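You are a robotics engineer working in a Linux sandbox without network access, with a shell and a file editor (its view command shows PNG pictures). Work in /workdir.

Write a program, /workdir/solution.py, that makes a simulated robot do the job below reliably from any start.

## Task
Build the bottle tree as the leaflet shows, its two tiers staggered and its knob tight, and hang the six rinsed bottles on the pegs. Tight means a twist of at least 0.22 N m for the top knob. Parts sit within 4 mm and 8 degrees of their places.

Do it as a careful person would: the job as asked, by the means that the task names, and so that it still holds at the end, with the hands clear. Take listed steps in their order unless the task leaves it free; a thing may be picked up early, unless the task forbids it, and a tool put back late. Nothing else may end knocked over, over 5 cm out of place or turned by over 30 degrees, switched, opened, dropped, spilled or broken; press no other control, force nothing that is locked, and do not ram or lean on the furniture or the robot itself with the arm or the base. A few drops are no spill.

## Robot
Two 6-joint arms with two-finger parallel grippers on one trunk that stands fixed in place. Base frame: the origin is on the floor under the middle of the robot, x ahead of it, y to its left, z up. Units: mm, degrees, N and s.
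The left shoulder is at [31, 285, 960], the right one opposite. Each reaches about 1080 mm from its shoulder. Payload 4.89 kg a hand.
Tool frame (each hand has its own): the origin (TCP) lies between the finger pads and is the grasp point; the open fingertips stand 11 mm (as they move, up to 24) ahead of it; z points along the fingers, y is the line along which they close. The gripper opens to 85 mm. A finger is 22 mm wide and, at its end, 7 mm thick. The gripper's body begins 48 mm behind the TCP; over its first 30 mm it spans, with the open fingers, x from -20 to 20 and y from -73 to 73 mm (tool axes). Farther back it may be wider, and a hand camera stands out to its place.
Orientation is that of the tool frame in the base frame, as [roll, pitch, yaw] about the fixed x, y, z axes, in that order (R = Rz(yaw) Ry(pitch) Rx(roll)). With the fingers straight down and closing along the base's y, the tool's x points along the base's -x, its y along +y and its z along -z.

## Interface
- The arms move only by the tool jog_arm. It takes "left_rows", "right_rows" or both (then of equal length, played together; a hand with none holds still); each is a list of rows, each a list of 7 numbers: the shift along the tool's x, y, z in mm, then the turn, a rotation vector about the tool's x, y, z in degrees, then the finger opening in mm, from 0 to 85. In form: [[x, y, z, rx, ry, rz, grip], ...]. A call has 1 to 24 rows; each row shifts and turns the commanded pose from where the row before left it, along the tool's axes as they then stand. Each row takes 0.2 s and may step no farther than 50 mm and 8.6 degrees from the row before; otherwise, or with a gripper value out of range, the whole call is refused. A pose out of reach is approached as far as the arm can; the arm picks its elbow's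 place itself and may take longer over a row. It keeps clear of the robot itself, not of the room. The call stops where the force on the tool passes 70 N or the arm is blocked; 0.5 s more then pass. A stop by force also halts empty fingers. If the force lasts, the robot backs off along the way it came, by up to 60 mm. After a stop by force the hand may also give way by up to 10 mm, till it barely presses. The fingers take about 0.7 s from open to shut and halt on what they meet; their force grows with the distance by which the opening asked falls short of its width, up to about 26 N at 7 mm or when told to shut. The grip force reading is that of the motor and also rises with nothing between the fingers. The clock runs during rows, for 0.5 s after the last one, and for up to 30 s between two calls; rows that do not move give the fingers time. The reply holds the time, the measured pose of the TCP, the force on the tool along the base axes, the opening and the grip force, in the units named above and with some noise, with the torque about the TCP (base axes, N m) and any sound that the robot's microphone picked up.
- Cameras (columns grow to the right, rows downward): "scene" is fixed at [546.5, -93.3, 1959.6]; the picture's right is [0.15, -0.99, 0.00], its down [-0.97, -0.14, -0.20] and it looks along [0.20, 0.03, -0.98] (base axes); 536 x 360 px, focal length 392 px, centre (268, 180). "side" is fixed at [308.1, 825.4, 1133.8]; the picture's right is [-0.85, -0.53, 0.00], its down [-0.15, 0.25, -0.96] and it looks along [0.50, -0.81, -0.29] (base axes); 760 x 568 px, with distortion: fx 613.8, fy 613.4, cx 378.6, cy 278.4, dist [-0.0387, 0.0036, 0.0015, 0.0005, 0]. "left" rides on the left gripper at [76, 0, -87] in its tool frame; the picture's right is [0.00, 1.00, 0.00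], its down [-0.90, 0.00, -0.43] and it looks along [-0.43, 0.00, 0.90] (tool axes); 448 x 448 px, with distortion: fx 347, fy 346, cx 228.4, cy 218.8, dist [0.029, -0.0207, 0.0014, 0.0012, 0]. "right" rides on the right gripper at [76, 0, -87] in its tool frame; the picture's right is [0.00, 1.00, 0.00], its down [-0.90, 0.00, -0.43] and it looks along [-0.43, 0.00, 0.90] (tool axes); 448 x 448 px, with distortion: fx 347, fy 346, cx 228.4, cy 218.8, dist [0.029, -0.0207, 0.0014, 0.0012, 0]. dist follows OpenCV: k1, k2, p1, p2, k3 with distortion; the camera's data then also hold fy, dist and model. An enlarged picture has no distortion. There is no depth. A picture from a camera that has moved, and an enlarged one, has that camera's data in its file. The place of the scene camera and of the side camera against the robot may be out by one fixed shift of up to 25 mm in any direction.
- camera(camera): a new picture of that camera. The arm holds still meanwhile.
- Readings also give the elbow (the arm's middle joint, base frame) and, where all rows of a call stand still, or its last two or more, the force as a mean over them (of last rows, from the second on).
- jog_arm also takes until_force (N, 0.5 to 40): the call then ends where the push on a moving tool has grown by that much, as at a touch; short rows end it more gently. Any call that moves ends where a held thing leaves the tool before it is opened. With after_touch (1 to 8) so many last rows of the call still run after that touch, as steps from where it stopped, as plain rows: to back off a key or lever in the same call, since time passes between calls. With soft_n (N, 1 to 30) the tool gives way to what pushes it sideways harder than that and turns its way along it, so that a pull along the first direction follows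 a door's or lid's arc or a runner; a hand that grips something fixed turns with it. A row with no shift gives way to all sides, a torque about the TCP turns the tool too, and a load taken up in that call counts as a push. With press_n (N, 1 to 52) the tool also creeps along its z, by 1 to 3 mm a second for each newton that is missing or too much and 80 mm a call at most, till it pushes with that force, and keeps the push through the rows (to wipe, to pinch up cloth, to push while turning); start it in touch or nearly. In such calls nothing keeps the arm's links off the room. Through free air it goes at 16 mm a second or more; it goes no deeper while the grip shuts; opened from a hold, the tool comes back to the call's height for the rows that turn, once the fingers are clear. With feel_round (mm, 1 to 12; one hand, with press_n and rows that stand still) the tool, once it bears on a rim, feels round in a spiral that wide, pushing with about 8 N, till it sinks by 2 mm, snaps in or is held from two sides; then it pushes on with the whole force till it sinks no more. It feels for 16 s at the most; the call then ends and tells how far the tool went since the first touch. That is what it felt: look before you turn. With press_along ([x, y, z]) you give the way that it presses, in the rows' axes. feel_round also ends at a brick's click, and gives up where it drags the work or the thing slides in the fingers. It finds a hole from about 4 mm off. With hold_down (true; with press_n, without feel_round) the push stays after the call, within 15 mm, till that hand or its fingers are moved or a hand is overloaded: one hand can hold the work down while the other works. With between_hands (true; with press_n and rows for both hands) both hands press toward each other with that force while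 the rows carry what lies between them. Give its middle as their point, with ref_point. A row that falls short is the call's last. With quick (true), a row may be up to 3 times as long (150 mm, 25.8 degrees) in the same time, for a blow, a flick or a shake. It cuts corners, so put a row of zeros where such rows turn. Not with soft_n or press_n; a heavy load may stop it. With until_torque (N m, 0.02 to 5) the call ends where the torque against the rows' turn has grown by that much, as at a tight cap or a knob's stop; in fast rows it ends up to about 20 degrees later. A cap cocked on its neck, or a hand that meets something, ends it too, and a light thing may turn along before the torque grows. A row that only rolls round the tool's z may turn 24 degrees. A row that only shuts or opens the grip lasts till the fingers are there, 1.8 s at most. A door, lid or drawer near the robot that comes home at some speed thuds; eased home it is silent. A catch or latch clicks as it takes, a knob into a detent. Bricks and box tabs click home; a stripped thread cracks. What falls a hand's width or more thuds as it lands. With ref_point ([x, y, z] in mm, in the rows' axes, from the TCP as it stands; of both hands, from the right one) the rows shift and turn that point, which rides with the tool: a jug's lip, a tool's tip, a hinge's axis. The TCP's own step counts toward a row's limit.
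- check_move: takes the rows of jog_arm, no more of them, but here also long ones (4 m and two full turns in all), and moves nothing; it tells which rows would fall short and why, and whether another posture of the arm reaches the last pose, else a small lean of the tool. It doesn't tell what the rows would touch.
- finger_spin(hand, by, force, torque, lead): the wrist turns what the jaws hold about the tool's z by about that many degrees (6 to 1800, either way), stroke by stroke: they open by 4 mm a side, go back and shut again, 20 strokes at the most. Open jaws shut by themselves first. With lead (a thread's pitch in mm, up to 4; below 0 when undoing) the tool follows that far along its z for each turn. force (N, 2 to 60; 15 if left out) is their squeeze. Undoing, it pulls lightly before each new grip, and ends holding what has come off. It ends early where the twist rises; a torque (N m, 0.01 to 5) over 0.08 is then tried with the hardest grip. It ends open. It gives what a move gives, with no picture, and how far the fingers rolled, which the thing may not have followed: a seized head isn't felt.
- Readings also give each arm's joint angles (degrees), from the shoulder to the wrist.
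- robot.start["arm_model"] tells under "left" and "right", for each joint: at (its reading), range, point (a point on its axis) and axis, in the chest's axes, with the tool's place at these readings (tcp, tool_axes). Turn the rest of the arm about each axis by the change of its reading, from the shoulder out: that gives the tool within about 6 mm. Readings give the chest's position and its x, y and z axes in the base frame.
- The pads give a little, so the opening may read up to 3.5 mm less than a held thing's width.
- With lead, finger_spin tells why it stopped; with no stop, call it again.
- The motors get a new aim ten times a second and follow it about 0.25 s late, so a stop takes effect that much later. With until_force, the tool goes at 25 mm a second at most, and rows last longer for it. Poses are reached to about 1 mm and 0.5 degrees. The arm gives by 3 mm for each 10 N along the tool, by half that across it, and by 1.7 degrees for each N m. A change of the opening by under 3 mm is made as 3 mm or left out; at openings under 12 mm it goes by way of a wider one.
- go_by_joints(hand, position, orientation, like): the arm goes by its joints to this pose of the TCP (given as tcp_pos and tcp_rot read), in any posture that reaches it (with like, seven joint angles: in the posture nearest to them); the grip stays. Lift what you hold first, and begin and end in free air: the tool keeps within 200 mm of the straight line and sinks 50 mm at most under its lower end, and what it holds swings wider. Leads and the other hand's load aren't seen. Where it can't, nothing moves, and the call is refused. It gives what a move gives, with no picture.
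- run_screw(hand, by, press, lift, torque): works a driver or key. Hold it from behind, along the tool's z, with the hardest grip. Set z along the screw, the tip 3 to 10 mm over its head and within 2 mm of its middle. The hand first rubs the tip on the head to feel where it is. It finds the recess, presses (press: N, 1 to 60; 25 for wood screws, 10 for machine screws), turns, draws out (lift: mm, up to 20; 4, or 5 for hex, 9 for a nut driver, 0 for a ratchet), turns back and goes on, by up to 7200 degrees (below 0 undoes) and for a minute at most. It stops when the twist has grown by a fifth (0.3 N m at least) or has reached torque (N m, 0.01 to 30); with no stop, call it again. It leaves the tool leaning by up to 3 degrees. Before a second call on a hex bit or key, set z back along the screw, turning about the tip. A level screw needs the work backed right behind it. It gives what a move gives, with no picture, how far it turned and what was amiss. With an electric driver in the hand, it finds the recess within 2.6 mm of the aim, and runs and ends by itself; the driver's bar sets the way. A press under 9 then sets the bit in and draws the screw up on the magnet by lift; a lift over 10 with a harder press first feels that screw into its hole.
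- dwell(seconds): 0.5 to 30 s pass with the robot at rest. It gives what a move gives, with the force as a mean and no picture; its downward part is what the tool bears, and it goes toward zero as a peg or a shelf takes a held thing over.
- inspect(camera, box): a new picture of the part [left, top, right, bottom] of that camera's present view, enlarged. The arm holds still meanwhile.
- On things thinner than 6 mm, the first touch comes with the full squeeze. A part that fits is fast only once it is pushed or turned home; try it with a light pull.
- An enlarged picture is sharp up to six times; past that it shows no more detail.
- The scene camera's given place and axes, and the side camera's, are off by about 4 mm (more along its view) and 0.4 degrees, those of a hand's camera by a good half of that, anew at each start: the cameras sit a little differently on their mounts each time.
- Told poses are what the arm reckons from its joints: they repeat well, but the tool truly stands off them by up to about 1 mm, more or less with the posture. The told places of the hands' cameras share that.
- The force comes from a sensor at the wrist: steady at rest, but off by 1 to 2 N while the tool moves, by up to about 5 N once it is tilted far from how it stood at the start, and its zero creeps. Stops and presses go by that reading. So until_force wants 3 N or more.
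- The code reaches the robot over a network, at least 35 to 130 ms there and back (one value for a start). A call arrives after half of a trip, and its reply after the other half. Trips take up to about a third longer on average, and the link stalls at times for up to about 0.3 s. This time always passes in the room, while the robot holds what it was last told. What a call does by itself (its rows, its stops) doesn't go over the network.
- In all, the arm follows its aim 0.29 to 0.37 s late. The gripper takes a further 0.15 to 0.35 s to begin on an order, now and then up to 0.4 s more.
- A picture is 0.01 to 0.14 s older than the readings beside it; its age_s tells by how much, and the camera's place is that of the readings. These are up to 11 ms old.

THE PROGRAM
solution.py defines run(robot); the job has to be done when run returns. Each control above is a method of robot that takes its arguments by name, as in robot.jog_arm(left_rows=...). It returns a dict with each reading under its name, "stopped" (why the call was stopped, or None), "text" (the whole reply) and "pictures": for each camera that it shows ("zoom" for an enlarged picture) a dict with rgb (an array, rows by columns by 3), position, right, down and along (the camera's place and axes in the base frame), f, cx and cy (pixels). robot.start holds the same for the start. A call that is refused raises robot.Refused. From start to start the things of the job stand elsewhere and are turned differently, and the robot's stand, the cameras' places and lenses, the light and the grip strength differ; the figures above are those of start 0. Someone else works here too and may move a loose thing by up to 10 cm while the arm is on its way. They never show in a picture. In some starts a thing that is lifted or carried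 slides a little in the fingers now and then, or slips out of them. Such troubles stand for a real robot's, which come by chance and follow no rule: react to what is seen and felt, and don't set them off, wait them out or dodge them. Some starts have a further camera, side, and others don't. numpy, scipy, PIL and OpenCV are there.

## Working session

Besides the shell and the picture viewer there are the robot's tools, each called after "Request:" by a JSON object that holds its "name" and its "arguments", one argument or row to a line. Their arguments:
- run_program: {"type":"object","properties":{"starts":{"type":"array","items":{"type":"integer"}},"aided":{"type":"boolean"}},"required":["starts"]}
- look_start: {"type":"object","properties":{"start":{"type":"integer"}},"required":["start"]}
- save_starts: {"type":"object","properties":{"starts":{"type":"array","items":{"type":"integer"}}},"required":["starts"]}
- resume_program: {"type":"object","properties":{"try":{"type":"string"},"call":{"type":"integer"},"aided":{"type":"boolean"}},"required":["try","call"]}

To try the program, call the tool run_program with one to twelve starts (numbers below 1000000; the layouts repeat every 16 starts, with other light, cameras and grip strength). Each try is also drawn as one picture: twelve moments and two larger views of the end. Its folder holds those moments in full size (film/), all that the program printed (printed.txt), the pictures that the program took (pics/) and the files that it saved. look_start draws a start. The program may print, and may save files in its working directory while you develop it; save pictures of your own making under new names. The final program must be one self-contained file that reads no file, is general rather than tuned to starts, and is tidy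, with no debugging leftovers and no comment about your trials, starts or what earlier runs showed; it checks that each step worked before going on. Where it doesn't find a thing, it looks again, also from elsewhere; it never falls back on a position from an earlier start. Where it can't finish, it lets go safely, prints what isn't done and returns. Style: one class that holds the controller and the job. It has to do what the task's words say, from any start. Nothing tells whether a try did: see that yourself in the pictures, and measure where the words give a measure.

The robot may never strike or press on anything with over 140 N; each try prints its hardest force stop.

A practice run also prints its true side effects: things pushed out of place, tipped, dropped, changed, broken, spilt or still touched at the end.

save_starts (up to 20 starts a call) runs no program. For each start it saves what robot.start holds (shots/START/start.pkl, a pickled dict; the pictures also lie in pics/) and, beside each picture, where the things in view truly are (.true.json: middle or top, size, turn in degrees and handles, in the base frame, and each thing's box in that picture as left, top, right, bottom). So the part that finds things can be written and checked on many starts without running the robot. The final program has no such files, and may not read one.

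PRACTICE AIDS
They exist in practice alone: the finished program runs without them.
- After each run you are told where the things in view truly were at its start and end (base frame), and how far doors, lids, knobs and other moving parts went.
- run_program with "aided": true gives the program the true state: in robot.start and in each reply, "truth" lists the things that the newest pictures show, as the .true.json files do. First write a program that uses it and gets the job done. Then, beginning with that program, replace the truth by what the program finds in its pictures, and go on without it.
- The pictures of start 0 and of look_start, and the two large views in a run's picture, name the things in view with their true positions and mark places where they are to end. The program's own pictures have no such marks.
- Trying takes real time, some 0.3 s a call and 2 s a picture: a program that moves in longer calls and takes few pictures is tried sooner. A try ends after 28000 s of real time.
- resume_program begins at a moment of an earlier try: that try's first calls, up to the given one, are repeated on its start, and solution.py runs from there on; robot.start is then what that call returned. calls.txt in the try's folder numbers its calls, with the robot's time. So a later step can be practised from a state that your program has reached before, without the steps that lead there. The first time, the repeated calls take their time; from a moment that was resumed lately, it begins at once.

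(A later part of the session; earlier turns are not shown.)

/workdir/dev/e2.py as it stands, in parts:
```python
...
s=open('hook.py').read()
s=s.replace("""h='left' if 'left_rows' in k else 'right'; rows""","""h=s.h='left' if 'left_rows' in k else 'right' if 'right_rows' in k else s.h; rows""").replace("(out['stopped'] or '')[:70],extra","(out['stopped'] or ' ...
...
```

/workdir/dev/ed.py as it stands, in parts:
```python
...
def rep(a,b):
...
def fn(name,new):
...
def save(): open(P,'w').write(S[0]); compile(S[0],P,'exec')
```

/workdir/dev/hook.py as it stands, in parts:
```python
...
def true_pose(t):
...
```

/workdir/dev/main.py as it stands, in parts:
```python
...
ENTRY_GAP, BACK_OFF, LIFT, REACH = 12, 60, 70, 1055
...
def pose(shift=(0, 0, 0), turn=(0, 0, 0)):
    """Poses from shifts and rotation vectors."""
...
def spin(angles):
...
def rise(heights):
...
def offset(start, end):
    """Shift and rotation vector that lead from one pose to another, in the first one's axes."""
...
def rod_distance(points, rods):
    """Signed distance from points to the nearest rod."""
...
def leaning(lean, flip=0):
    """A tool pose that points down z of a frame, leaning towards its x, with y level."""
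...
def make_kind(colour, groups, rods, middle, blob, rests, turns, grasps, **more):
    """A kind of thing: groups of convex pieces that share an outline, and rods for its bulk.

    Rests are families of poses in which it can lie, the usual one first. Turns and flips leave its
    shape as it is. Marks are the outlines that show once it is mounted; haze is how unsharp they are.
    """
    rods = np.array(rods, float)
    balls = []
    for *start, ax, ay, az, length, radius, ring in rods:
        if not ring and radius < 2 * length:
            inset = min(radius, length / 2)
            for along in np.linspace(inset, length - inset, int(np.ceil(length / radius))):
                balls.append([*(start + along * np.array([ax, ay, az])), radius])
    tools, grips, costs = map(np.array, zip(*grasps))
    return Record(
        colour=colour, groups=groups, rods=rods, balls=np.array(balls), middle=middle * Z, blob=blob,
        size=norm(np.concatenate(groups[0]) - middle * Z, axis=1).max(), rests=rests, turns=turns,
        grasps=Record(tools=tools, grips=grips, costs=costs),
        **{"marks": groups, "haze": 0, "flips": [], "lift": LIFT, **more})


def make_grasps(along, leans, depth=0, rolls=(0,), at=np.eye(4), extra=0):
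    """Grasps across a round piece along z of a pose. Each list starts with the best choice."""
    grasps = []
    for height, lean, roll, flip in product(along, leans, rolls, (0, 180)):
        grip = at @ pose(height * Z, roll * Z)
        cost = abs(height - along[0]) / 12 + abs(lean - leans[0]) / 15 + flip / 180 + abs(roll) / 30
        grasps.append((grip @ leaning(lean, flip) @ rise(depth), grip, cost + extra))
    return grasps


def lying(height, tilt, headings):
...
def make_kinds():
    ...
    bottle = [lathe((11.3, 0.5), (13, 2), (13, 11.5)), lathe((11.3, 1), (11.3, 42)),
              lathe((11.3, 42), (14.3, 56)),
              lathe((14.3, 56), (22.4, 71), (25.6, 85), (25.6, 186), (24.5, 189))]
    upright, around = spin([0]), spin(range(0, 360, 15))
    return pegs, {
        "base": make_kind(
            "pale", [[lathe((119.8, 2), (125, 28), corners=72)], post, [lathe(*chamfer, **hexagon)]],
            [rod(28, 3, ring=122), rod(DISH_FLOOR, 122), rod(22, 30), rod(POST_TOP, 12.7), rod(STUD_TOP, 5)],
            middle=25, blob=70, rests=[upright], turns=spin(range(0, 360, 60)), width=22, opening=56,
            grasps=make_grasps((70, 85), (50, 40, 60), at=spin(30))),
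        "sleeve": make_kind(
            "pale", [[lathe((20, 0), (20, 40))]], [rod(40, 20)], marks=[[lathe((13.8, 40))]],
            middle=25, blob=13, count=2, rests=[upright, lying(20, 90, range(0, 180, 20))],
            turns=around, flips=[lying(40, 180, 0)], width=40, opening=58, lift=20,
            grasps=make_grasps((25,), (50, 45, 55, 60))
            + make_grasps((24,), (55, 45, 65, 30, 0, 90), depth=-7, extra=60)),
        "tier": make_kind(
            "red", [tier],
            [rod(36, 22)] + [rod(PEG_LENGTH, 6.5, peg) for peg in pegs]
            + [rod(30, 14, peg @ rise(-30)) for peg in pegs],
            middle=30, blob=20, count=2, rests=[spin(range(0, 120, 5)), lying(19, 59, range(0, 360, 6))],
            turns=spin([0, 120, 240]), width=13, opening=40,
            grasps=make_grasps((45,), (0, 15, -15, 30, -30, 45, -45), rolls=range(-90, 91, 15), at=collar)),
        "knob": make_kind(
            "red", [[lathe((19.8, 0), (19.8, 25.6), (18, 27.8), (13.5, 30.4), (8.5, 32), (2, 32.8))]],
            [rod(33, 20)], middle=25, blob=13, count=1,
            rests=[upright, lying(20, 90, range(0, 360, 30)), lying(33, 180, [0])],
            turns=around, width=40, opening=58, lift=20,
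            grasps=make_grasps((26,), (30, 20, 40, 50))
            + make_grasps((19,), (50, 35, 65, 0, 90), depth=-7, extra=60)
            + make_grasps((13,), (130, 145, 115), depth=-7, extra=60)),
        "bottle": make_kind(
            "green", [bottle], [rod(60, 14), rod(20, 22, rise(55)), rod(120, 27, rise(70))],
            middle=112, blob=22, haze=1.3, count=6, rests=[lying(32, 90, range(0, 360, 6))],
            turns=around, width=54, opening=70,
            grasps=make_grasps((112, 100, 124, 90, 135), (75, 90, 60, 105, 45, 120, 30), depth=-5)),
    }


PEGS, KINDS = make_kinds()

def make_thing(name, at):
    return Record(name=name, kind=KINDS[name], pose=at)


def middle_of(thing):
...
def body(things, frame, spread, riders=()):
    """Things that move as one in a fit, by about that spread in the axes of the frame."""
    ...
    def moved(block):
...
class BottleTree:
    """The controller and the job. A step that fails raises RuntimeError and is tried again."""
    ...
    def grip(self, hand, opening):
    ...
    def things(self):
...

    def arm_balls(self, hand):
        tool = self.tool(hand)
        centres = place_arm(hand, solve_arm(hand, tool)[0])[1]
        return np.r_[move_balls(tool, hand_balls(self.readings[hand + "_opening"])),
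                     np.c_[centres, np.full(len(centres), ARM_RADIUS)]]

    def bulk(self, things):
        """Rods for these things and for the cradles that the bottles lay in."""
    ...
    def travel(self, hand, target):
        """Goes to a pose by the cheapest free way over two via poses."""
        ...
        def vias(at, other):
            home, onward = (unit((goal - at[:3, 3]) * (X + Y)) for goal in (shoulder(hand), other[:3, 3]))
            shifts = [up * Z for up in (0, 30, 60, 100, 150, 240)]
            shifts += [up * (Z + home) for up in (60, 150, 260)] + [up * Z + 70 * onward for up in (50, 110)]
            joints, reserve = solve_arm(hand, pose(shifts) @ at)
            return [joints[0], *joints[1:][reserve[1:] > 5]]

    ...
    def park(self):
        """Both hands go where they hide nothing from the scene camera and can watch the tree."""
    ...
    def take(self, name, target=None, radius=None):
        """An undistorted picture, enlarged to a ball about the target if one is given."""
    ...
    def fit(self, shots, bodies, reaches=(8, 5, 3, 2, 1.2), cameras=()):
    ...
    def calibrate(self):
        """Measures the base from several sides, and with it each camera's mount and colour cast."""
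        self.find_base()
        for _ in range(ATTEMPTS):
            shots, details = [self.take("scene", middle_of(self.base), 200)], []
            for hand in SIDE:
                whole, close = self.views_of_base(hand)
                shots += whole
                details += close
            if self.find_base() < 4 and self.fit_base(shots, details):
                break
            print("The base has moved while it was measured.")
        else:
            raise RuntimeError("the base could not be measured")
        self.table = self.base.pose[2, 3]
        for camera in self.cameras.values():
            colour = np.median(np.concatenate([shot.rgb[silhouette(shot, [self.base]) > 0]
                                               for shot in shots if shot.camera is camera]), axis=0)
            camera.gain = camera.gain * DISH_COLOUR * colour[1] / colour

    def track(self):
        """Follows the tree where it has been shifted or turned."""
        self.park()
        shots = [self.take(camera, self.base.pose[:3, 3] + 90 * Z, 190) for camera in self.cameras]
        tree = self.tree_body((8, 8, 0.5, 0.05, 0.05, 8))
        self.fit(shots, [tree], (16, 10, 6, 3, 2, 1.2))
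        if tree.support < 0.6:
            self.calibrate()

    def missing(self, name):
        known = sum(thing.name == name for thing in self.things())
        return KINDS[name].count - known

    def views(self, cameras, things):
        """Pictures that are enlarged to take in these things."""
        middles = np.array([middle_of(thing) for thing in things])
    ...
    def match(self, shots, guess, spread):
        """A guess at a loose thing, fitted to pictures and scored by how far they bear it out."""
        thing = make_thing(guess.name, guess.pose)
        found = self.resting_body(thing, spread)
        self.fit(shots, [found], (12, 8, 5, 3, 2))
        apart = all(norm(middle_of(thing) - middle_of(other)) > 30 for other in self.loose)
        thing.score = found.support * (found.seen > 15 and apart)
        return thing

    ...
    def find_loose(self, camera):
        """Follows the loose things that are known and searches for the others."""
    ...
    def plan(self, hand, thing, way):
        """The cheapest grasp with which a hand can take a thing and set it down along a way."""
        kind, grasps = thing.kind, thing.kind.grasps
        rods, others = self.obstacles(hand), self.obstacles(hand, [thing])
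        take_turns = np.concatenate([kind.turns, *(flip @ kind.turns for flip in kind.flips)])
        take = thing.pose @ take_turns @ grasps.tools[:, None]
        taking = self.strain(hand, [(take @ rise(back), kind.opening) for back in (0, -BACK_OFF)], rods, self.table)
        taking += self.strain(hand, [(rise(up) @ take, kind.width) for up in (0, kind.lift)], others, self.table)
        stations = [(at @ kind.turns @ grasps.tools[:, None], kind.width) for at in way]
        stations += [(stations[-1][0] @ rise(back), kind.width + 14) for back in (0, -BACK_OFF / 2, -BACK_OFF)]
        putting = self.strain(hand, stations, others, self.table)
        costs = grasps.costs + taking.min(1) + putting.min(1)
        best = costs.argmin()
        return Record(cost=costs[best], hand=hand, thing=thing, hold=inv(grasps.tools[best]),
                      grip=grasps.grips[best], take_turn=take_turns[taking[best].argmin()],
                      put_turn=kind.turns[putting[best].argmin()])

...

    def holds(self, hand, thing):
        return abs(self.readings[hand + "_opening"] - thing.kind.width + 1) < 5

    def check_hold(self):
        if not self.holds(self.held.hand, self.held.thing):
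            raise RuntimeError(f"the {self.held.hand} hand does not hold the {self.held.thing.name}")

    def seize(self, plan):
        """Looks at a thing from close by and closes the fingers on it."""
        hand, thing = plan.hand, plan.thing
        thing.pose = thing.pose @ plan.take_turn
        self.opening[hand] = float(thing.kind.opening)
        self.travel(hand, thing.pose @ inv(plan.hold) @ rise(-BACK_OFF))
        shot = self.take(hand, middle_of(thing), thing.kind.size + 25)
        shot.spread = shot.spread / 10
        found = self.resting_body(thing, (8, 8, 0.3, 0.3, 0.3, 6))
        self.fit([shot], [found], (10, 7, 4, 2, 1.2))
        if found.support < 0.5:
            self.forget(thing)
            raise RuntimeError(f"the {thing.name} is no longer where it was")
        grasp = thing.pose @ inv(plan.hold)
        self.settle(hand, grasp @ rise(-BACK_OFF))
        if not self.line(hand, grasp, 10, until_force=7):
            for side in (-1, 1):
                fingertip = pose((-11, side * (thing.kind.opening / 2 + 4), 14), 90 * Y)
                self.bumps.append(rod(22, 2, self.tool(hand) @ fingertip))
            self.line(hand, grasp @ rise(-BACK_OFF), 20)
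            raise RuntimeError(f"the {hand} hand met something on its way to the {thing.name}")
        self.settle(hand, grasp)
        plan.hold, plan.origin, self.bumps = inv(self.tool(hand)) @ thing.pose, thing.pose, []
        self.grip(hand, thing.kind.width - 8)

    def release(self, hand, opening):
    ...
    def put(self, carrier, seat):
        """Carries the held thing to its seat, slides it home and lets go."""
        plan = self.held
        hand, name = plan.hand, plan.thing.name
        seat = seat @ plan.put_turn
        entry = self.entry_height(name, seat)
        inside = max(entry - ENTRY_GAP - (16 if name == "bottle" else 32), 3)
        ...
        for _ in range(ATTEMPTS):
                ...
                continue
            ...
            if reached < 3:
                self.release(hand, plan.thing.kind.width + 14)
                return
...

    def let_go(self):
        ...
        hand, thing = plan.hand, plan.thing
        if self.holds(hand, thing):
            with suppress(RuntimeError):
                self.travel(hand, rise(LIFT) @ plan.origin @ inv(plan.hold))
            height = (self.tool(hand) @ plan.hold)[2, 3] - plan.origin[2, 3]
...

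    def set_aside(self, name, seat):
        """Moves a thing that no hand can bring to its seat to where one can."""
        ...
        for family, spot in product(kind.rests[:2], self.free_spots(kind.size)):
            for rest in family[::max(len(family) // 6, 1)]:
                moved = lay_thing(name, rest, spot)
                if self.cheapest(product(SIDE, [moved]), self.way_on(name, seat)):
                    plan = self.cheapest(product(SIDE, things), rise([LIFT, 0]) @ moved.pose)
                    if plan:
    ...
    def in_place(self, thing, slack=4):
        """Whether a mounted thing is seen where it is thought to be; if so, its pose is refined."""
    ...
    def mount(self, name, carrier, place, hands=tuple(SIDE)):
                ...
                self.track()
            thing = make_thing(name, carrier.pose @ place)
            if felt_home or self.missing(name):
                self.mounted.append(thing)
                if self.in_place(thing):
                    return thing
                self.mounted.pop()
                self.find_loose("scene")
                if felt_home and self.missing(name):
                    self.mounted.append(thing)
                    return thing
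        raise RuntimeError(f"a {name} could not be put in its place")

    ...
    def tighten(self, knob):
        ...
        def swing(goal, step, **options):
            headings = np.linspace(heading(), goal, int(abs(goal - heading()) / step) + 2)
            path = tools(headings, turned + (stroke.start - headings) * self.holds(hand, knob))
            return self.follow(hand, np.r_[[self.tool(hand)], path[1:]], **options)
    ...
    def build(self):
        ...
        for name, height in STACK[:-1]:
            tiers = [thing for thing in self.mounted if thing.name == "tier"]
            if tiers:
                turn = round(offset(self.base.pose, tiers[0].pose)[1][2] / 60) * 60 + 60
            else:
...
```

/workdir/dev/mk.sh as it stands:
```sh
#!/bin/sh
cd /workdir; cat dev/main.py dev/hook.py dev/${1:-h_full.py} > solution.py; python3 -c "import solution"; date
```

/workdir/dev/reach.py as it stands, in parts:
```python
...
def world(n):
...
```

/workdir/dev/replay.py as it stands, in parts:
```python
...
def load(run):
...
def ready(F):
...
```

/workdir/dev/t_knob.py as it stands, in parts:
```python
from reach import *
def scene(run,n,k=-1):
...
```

```bash
cd /workdir/dev; cp main.py main_v6.py; cat > /tmp/e.py <<'E'
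from ed import *
fn('.track','''
    def track(self):
        """Follows the base where it has been shifted, and the tiers where they have turned."""
        self.park()
        shots = [self.take(camera, self.base.pose[:3, 3] + 90 * Z, 190) for camera in self.cameras]
        base = body([self.base], self.base.pose, (8, 8, 0.5, 0.05, 0.05, 0.3), self.mounted)
        self.fit(shots, [base], (16, 10, 6, 3, 2, 1.2))
        if base.support < 0.6:
            self.calibrate()
            return
        for tier in self.tiers():
            bottles = [thing for thing in self.mounted if thing.carrier is tier]
            turning = body([tier], tier.pose, (0.5, 0.5, 0.5, 0.1, 0.1, 8), bottles)
            self.fit(shots, [turning], (16, 10, 6, 3, 2, 1.2))
''')
rep('''    def arm_balls(self, hand):''','''    def tiers(self):
        return [thing for thing in self.mounted if thing.name == "tier"]

    def arm_balls(self, hand):''')
rep('''            tiers = [thing for thing in self.mounted if thing.name == "tier"]
            if tiers:
                turn = round(offset(self.base.pose, tiers[0].pose)[1][2] / 60) * 60 + 60''','''            if self.tiers():
                turn = round(offset(self.base.pose, self.tiers()[0].pose)[1][2] / 60) * 60 + 60''')
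rep('''        tiers = [thing for thing in self.mounted if thing.name == "tier"]
        places = [(tier, peg) for tier in tiers for peg in sorted(PEGS, key=lambda at: -(tier.pose @ at)[0, 3])]''','''        places = [(tier, peg) for tier in self.tiers()
                  for peg in sorted(PEGS, key=lambda at: -(tier.pose @ at)[0, 3])]''')
rep('''def make_thing(name, at):
    return Record(name=name, kind=KINDS[name], pose=at)''','''def make_thing(name, at, carrier=None):
    return Record(name=name, kind=KINDS[name], pose=at, carrier=carrier)''')
rep('''        apart = all(norm(middle_of(thing) - middle_of(other)) > 30 for other in self.loose)
''','''        apart = rod_distance(middle_of(thing), self.bulk(self.things())) > 3
''')
rep("return KINDS[name].count - known","return max(KINDS[name].count - known, 0)")
rep('''            thing = make_thing(name, carrier.pose @ place)
            if felt_home or self.missing(name):
                self.mounted.append(thing)
                if self.in_place(thing):
                    return thing
                self.mounted.pop()
                self.find_loose("scene")
                if felt_home and self.missing(name):
                    self.mounted.append(thing)
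                    return thing
''','''            thing = make_thing(name, carrier.pose @ place, carrier)
            self.mounted.append(thing)
            if self.in_place(thing):
                return thing
            self.mounted.pop()
            if felt_home:
                self.find_loose("scene")
                if self.missing(name):
                    self.mounted.append(thing)
                    return thing
''')
# per-grasp widths
rep('''    tools, grips, costs = map(np.array, zip(*grasps))''','''    tools, grips, widths, costs = map(np.array, zip(*grasps))''')
rep('''grasps=Record(tools=tools, grips=grips, costs=costs),''','''grasps=Record(tools=tools, grips=grips, widths=widths, costs=costs), width=widths[0],''')
rep('''def make_grasps(along, leans, depth=0,''','''def make_grasps(width, along, leans, depth=0,''')
rep('''grasps.append((grip @ leaning(lean, flip) @ rise(depth), grip, cost + extra))''','''grasps.append((grip @ leaning(lean, flip) @ rise(depth), grip, width, cost + extra))''')
rep('''turns=spin(range(0, 360, 60)), width=22, opening=56,
            grasps=make_grasps((70, 85)''','''turns=spin(range(0, 360, 60)), opening=56,
            grasps=make_grasps(22, (70, 85)''')
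rep('''flips=[lying(40, 180, 0)], width=40, opening=58, lift=20,
            grasps=make_grasps((25,), (50, 45, 55, 60))
            + make_grasps((24,), (55, 45, 65, 30, 0, 90), depth=-7, extra=60)),''','''flips=[lying(40, 180, 0)], opening=58, lift=20,
            grasps=make_grasps(40, (25,), (50, 45, 55, 60))
            + make_grasps(40, (24,), (55, 45, 65, 30, 0, 90), depth=-7, extra=60)
            + make_grasps(40, (0,), (0,), depth=-4, at=pose(20 * Z, 90 * X), extra=90)),''')
rep('''turns=spin([0, 120, 240]), width=13, opening=40,
            grasps=make_grasps((45,), (0, 15, -15, 30, -30, 45, -45), rolls=range(-90, 91, 15), at=collar)),''','''turns=spin([0, 120, 240]), opening=40,
            grasps=make_grasps(13, (45,), (0, 15, -15, 30, -30, 45, -45), rolls=range(-90, 91, 15), at=collar)),''')
rep('''            turns=around, width=40, opening=58, lift=20,
            grasps=make_grasps((26,), (30, 20, 40, 50))
            + make_grasps((19,), (50, 35, 65, 0, 90), depth=-7, extra=60)
            + make_grasps((13,), (130, 145, 115), depth=-7, extra=60)),''','''            turns=around, opening=58, lift=20,
            grasps=make_grasps(40, (26,), (30, 20, 40, 50))
            + make_grasps(40, (19,), (50, 35, 65, 0, 90), depth=-7, extra=60)
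            + make_grasps(40, (13,), (130, 145, 115), depth=-7, extra=60)
            + make_grasps(33, (0,), (0,), depth=-4, at=pose(16.5 * Z, 90 * X), extra=90)),''')
rep('''            turns=around, width=54, opening=70,
            grasps=make_grasps((112,''','''            turns=around, opening=70,
            grasps=make_grasps(54, (112,''')
rep('''                      grip=grasps.grips[best], take_turn=take_turns[taking[best].argmin()],
                      put_turn=kind.turns[putting[best].argmin()])''','''                      grip=grasps.grips[best], width=grasps.widths[best],
                      take_turn=take_turns[taking[best].argmin()], put_turn=kind.turns[putting[best].argmin()])''')
rep('''    def holds(self, hand, thing):
        return abs(self.readings[hand + "_opening"] - thing.kind.width + 1) < 5''','''    def holds(self, hand, width):
        return abs(self.readings[hand + "_opening"] - width + 1) < 5''')
rep("self.holds(self.held.hand, self.held.thing)","self.holds(self.held.hand, self.held.width)")
rep("self.grip(hand, thing.kind.width - 8)","self.grip(hand, plan.width - 8)")
rep("self.release(hand, plan.thing.kind.width + 14)","self.release(hand, plan.width + 14)")
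rep("        if self.holds(hand, thing):","        if self.holds(hand, plan.width):")
S[0]=S[0].replace("self.holds(hand, knob)","self.holds(hand, knob.kind.width)")
rep('''            for rest in family[::max(len(family) // 6, 1)]:''','''            for rest in sorted(family[::max(len(family) // 6, 1)], key=lambda rest: abs(rest[1, 2])):''')
save()
E
PYTHONPATH=. python3 /tmp/e.py; export OMP_NUM_THREADS=1; cat >> t_knob.py <<'E'
    s.pick=lambda plan: print('pick',plan.hand,plan.cost,plan.width,(plan.thing.pose@plan.take_turn@inv(plan.hold)).round(2)); s.let_go=lambda: print('ok')
    t0=time.process_time(); s.set_aside('knob',s.base.pose@rise(183)); print(time.process_time()-t0)
E
sed -i 's/^from reach import \*/from reach import *\nimport time/' t_knob.py; python3 t_knob.py | tail -14; python3 t_id.py | grep -vE "bottle"
```

```text
right lean 130 h 9 inf inf inf put inf
right lean 145 h 7 inf inf inf put inf
right lean 145 h 7 inf inf inf put inf
right lean 115 h 10 inf inf inf put inf
right lean 115 h 10 inf inf inf put inf
right lean 90 h 16 7.0 1.0 12.0 put inf
right lean 90 h 16 6.0 1.0 10.0 put inf
[array([668.        , -79.        , 741.65372195]), array([ 927.66916242, -275.14286543,  741.65372195]), array([681.16666667,  86.66666667, 741.65372195])]
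pick left 128.04918490554505 33 [[-7.1000e-01  7.0000e-01 -0.0000e+00  7.6640e+02]
 [ 7.0000e-01  7.1000e-01 -0.0000e+00  2.8610e+01]
 [-0.0000e+00 -0.0000e+00 -1.0000e+00  7.6493e+02]
 [ 0.0000e+00  0.0000e+00  0.0000e+00  1.0000e+00]]
ok
1.7959554500000001
start 0 cpu 13
  sleeve tilt 90 z 768.0: err (0.1 0.4 0.8) tilt 90 score 0.96
  tier tilt 59 z 774.0: err (1.5 0.5 1.1) tilt 59 score 1.02
  sleeve tilt 90 z 768.0: err (-0.2 0.7 0.9) tilt 90 score 0.83
  tier tilt 59 z 774.0: err (0.8 0.9 1.2) tilt 59 score 1.03
  knob tilt 180 z 764.0: err (0.1 -0.0 1.4) tilt 180 score 1.02
  found 11
start 2 cpu 13
  sleeve tilt 90 z 65.0: MISSED
  tier tilt 60 z 774.0: err (-1.1 0.2 1.4) tilt 59 score 1.00
  sleeve tilt 90 z 768.0: err (-0.2 -0.4 1.0) tilt 90 score 0.77
  tier tilt 59 z 774.0: err (0.6 1.0 1.4) tilt 59 score 1.03
  knob tilt 180 z 764.0: err (0.0 0.3 1.6) tilt 180 score 1.05
  found 10
start 3 cpu 8
  sleeve tilt 90 z 759.0: err (-0.7 -1.7 1.6) tilt 90 score 0.93
  tier tilt 45 z 790.0: err (0.0 -1.1 -0.9) tilt 45 score 0.94
  sleeve tilt 90 z 768.0: err (-0.4 -0.9 0.6) tilt 90 score 0.74
  tier tilt 0 z 797.0: err (0.4 -0.2 0.6) tilt 0 score 1.09
  knob tilt 89 z 768.0: err (-0.3 -1.2 0.6) tilt 90 score 0.79
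  found 11
start 5 cpu 13
  sleeve tilt 180 z 760.0: err (0.2 -0.5 0.8) tilt 0 score 1.01
  tier tilt 59 z 804.0: err (0.8 -0.1 0.7) tilt 59 score 1.06
  sleeve tilt 180 z 768.0: MISSED
  tier tilt 52 z 806.0: err (-0.5 -0.3 -0.0) tilt 52 score 0.94
  knob tilt 38 z 773.0: MISSED
  found 9
```

```bash
cd /workdir/dev; export OMP_NUM_THREADS=1; cat > t_track.py <<'E'
from reach import *
def one(run):
    out=[]
    for F0 in load(run):
        if F0['who']!='track': continue
        F=ready(F0); s=world(0); ev=F['ev']; b=F['bodies'][0]; s.base=b.things[0]; s.mounted=[t for t,_ in b.starts[len(b.things):]]
        for t in s.mounted: t.carrier=None
        s.loose=[t for t in ev[1:] if all(t is not m for m in s.mounted)]
        sh=iter(F['shots']); s.take=lambda *a: next(sh); s.park=lambda:0; s.calibrate=lambda: out.append('CAL'); sup=[]
        def fit(shots,bodies,r):
            BottleTree.fit(s,shots,bodies,r); b=bodies[0]; th=b.things[0]
            T=[true_pose(t) for tr in F['truth'] for t in tr or []]; p=th.pose[:3,3]; yaw=np.degrees(np.arctan2(th.pose[1,0],th.pose[0,0]))
            sup.append(f'{th.name} {b.support:.2f} '+min([(norm(p-c),f'{norm(p-c):.1f}mm {(yaw-t["yaw"]+30)%60-30:.1f}') for n,c,t in T if n==th.name],default=(0,''))[1])
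        s.fit=fit; s.track(); out.append(f'{run} {F["n"]} n={len(s.mounted)} '+' | '.join(sup))
    return '\n'.join(out)
if __name__=='__main__':
    with mp.Pool(2) as p:
        for r in p.imap(one,[d.split('/')[-1] for d in sorted(glob.glob('../runs/01[56]_*'))]): print(r)
E
python3 t_track.py
```

```text
015_start1 24 n=4 base 0.97 0.5mm 0.4 | tier 0.96 1.1mm -0.1 | tier 0.97 1.1mm 0.5
015_start1 26 n=4 base 0.96 0.8mm 0.5 | tier 0.97 0.9mm -0.1 | tier 0.97 0.7mm 0.5
015_start1 28 n=4 base 0.97 0.9mm 0.5 | tier 0.97 0.9mm -0.1 | tier 0.97 0.7mm 0.5
015_start1 30 n=4 base 0.96 0.7mm 0.4 | tier 0.96 0.9mm -0.1 | tier 0.97 0.9mm 0.5
015_start1 32 n=4 base 0.96 0.9mm 0.5 | tier 0.97 0.9mm -0.1 | tier 0.98 0.7mm 0.5
015_start4 13 n=0 base 0.87 1.9mm 0.0
015_start4 27 n=5 base 0.95 2.8mm -0.2 | tier 0.96 2.5mm 0.1 | tier 0.98 1.7mm 0.0
015_start4 39 n=8 base 0.95 2.8mm -0.8 | tier 0.83 3.2mm -0.0 | tier 0.97 1.7mm 0.0
015_start41 26 n=5 base 0.96 0.9mm 1.1 | tier 0.96 0.6mm 0.1 | tier 0.95 0.6mm -0.2
015_start42 26 n=5 base 0.89 1.6mm 6.6 | tier 0.98 0.8mm -0.3 | tier 0.98 1.6mm 0.2
015_start6 38 n=5 base 0.93 1.5mm 2.4 | tier 0.96 1.4mm 0.1 | tier 0.99 1.3mm -0.4
016_start0 12 n=0 base 0.94 0.8mm 0.3
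016_start0 19 n=1 base 0.90 0.8mm 1.1
016_start0 25 n=2 base 0.94 1.0mm 1.2 | tier 0.99 1.0mm -0.3
016_start0 31 n=3 base 0.93 0.8mm 1.5 | tier 0.96 1.0mm -0.3
016_start0 37 n=4 base 0.93 1.0mm 1.5 | tier 0.97 0.9mm -0.2 | tier 0.97 1.3mm 0.6
016_start0 39 n=4 base 0.95 1.1mm 1.5 | tier 0.98 0.8mm -0.2 | tier 0.96 1.3mm 0.6
016_start0 40 n=4 base 0.95 1.2mm 1.5 | tier 0.97 0.7mm -0.2 | tier 0.96 1.3mm 0.6
016_start0 41 n=4 base 0.95 1.2mm 1.5 | tier 0.97 0.7mm -0.2 | tier 0.96 1.3mm 0.6
016_start0 42 n=4 base 0.95 1.3mm 1.5 | tier 0.97 0.7mm -0.2 | tier 0.96 1.3mm 0.6
016_start2 12 n=0 base 0.91 1.1mm -0.6
016_start2 18 n=1 base 0.89 1.2mm -0.5
016_start2 23 n=2 base 0.91 1.1mm -0.6 | tier 0.98 0.7mm 0.5
016_start2 24 n=2 base 0.91 1.2mm -0.7 | tier 0.98 0.8mm 0.5
016_start2 25 n=2 base 0.90 1.3mm -0.7 | tier 0.98 0.8mm 0.5
016_start2 26 n=2 base 0.90 1.3mm -0.7 | tier 0.98 0.8mm 0.5
016_start2 27 n=2 base 0.90 1.3mm -0.7 | tier 0.98 0.8mm 0.5
016_start3 12 n=0 base 0.95 1.2mm 0.5
016_start3 18 n=1 base 0.90 1.4mm 0.9
016_start3 24 n=2 base 0.94 1.4mm 0.8 | tier 0.98 2.2mm -0.2
016_start3 29 n=2 base 0.89 1.4mm 0.9 | tier 0.93 2.1mm -0.3
016_start3 30 n=2 base 0.90 1.3mm 5.8 | tier 0.93 1.9mm -0.3
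016_start3 31 n=2 base 0.90 1.4mm 5.7 | tier 0.94 2.0mm -0.3
016_start3 32 n=2 base 0.89 1.4mm 5.7 | tier 0.94 2.0mm -0.3
016_start5 23 n=0 base 0.96 
016_start5 29 n=1 base 0.93 
016_start5 35 n=2 base 0.95 0.9mm -0.5 | tier 0.99 0.6mm -0.4
016_start5 37 n=2 base 0.95 0.9mm -0.4 | tier 0.99 0.6mm -0.4
016_start5 38 n=2 base 0.95 0.9mm -0.4 | tier 0.99 0.5mm -0.4
016_start5 39 n=2 base 0.95 0.9mm -0.4 | tier 0.99 0.6mm -0.4
016_start5 40 n=2 base 0.95 0.9mm -0.4 | tier 0.99 0.5mm -0.4
016_start7 12 n=0 base 0.92 1.3mm -0.2
016_start7 18 n=1 base 0.91 1.3mm -0.7
016_start7 24 n=2 base 0.90 1.2mm -1.3 | tier 0.97 1.6mm -0.3
016_start7 30 n=3 base 0.92 1.5mm -1.1 | tier 0.91 1.4mm -0.4
016_start7 36 n=4 base 0.95 1.4mm -2.4 | tier 0.95 1.7mm 0.3 | tier 0.98 1.7mm 0.2
016_start7 43 n=5 base 0.95 1.8mm 0.2 | tier 0.97 2.0mm 0.3 | tier 0.99 1.7mm 0.2
016_start7 57 n=8 base 0.96 1.8mm 0.3 | tier 0.84 1.9mm 0.0 | tier 0.97 1.4mm 0.3
016_start9 12 n=0 base 0.90 0.8mm 0.3
016_start9 18 n=1 base 0.90 0.8mm 0.6
016_start9 24 n=2 base 0.92 0.8mm 0.9 | tier 0.98 0.5mm 0.3
016_start9 30 n=3 base 0.92 0.7mm 0.7 | tier 0.95 0.6mm 0.2
016_start9 36 n=4 base 0.94 0.8mm 0.9 | tier 0.96 1.0mm 0.4 | tier 0.94 1.0mm -0.5
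016_start9 46 n=6 base 0.94 0.8mm 0.9 | tier 0.88 1.0mm -0.4 | tier 0.84 1.5mm -0.7
016_start9 58 n=9 base 0.95 0.8mm -0.6 | tier 0.80 0.7mm 0.5 | tier 0.64 1.7mm -1.3
016_start9 65 n=10 base 0.94 0.8mm -3.0 | tier 0.79 0.7mm 0.6 | tier 0.64 2.5mm -0.5
```

```bash
cd /workdir/dev; export OMP_NUM_THREADS=1; cat t_route.py; time python3 t_route.py 2>&1 | tail -52 | cut -c1-200
```

```text
"offline: carry routes"
from reach import *
def routes(n):
    s=world(n); out=[]; log=[]
    def put(h,at): s.readings[h+'_tcp_pos']=at[:3,3]; s.readings[h+'_tcp_rot']=Rotation.from_matrix(at[:3,:3]).as_euler('xyz',degrees=True)
    def follow(h,path,**o): log.append(f1(path[-1][:3,3]-740*Z).replace('.0','')); log[-1]='('+' '.join(str(int(v)) for v in path[-1][:3,3]-740*Z)+')'; put(h,path[-1]); return True
    s.follow=follow
    def mount(name,carrier,place,hands=tuple(SIDE)):
        seat=carrier.pose@place; p=s.best_plan(name,seat,hands); h=p.hand; park=s.tool(h); s.forget(p.thing); s.held=p; s.opening[h]=p.thing.kind.width-8
        log.clear(); follow(h,[rise(p.thing.kind.lift)@p.thing.pose@p.take_turn@inv(p.hold)])
        s.travel(h,seat@p.put_turn@rise(s.entry_height(name,seat))@inv(p.hold)); out.append(f'{name} {h[0]} '+' '.join(log)); put(h,park); s.held=None
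        t=make_thing(name,seat); s.mounted.append(t); return t
    s.mount=mount; main.print=lambda *a:None
    s.build(); k=mount('knob',s.base,rise(KNOB_START)); s.hang(); return '\n'.join(out)
if __name__=='__main__':
    with mp.Pool(2) as p:
        for r in p.imap(routes,map(int,sys.argv[1:])): print(r)
real	0m0.335s
user	0m0.291s
sys	0m0.050s
```

```bash
cd /workdir/dev; export OMP_NUM_THREADS=1; time python3 t_route.py 0 1 2 3 4 5 7 9 2>&1 | grep -E "sleeve|knob" | cut -c1-200; cat > /tmp/e.py <<'E'
from ed import *
rep('''            shifts += [up * (Z + home) for up in (60, 150, 260)] + [up * Z + 70 * onward for up in (50, 110)]
''','''            shifts += [up * (Z + home) for up in (60, 150, 260)]
            shifts += [up * Z + out * onward for up, out in ((30, 60), (50, 70), (110, 70), (45, 105), (90, 105))]
''')
save()
E
cp main.py /tmp/m0.py; PYTHONPATH=. python3 /tmp/e.py;  time python3 t_route.py 0 1 2 3 4 5 7 9 2>&1 | grep -E "sleeve|knob" | cut -c1-200
```

```text
sleeve l (662 -176 45) (825 -91 275) (888 -59 225)
sleeve l (680 115 45) (834 -14 275) (888 -59 225)
knob r (687 -55 45) (687 -54 145) (833 -82 286) (888 -58 226)
sleeve l (661 -125 45) (812 -82 275) (880 -64 225)
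sleeve l (667 99 45) (824 -21 275) (880 -64 225)
knob r (652 -39 45) (824 -87 286) (880 -63 226)
sleeve r (666 73 45) (809 -30 275) (866 -70 225)
sleeve r (677 -113 45) (677 -112 195) (797 -86 275) (866 -70 225)
knob l (684 -28 45) (684 -28 195) (797 -54 336) (866 -71 226)
sleeve l (663 -73 45) (807 -26 275) (874 -5 225)
sleeve l (697 107 45) (697 106 145) (814 32 275) (874 -5 225)
knob r (685 25 45) (685 25 195) (804 5 276) (874 -4 226)
sleeve l (654 -118 45) (820 -20 275) (881 14 225)
sleeve l (666 83 45) (732 61 155) (814 36 275) (881 14 225)
knob r (668 8 45) (668 8 105) (811 12 276) (881 15 226)
sleeve r (669 101 45) (802 32 275) (865 1 225)
sleeve r (683 -73 45) (683 -72 145) (800 -25 275) (865 1 225)
knob l (665 4 45) (665 3 145) (795 2 276) (865 0 226)
sleeve l (654 -182 45) (815 -73 275) (873 -34 225)
sleeve r (674 35 45) (806 -10 275) (873 -33 225)
knob l (685 -94 45) (685 -94 195) (806 -55 276) (873 -34 226)
sleeve r (666 74 45) (793 -23 275) (849 -65 225)
sleeve l (666 -166 45) (666 -166 145) (787 -99 275) (849 -66 225)
knob l (662 -55 45) (662 -55 195) (779 -61 276) (849 -66 226)
sleeve l (662 -176 45) (834 -86 255) (888 -59 225)
sleeve l (680 115 45) (834 -14 275) (888 -59 225)
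knob r (687 -55 45) (687 -54 145) (833 -82 286) (888 -58 226)
sleeve l (661 -125 45) (822 -80 255) (880 -64 225)
sleeve l (667 99 45) (832 -27 255) (880 -64 225)
knob r (652 -39 45) (824 -87 286) (880 -63 226)
sleeve r (666 73 45) (817 -35 255) (866 -70 225)
sleeve r (677 -113 45) (677 -112 145) (763 -93 270) (866 -70 225)
knob l (684 -28 45) (684 -28 195) (763 -46 316) (866 -71 226)
sleeve l (663 -73 45) (816 -23 255) (874 -5 225)
sleeve l (697 107 45) (697 106 145) (814 32 275) (874 -5 225)
knob r (685 25 45) (685 25 145) (770 11 271) (874 -4 226)
sleeve l (654 -118 45) (829 -15 255) (881 14 225)
sleeve l (666 83 45) (732 61 155) (780 46 270) (881 14 225)
knob r (668 8 45) (776 11 316) (881 15 226)
sleeve r (669 101 45) (811 28 255) (865 1 225)
sleeve r (683 -73 45) (683 -72 145) (800 -25 275) (865 1 225)
knob l (665 4 45) (760 2 271) (865 0 226)
sleeve l (654 -182 45) (823 -67 255) (873 -34 225)
sleeve r (674 35 45) (816 -14 255) (873 -33 225)
knob l (685 -94 45) (685 -94 145) (772 -65 271) (873 -34 226)
sleeve r (666 74 45) (801 -29 255) (849 -65 225)
sleeve l (666 -166 45) (756 -116 270) (849 -66 225)
knob l (662 -55 45) (662 -55 145) (744 -59 271) (849 -66 226)
real	0m27.069s
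user	0m47.279s
sys	0m5.269s

real	0m34.861s
user	1m2.551s
sys	0m5.472s
```

```bash
cd /workdir/dev; cat > /tmp/e.py <<'E'
from ed import *
rep("self.travel(hand, rise(LIFT) @ plan.origin @ inv(plan.hold))","self.travel(hand, rise(thing.kind.lift) @ plan.origin @ inv(plan.hold))")
rep("rise([LIFT, 0]) @ moved.pose","rise([kind.lift, 0]) @ moved.pose")
rep("The base has moved while it was measured.","The views of the base disagree, so it is measured again.")
save()
E
PYTHONPATH=. python3 /tmp/e.py; ./mk.sh h_stress.py
```

```text
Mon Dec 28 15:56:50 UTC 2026
```

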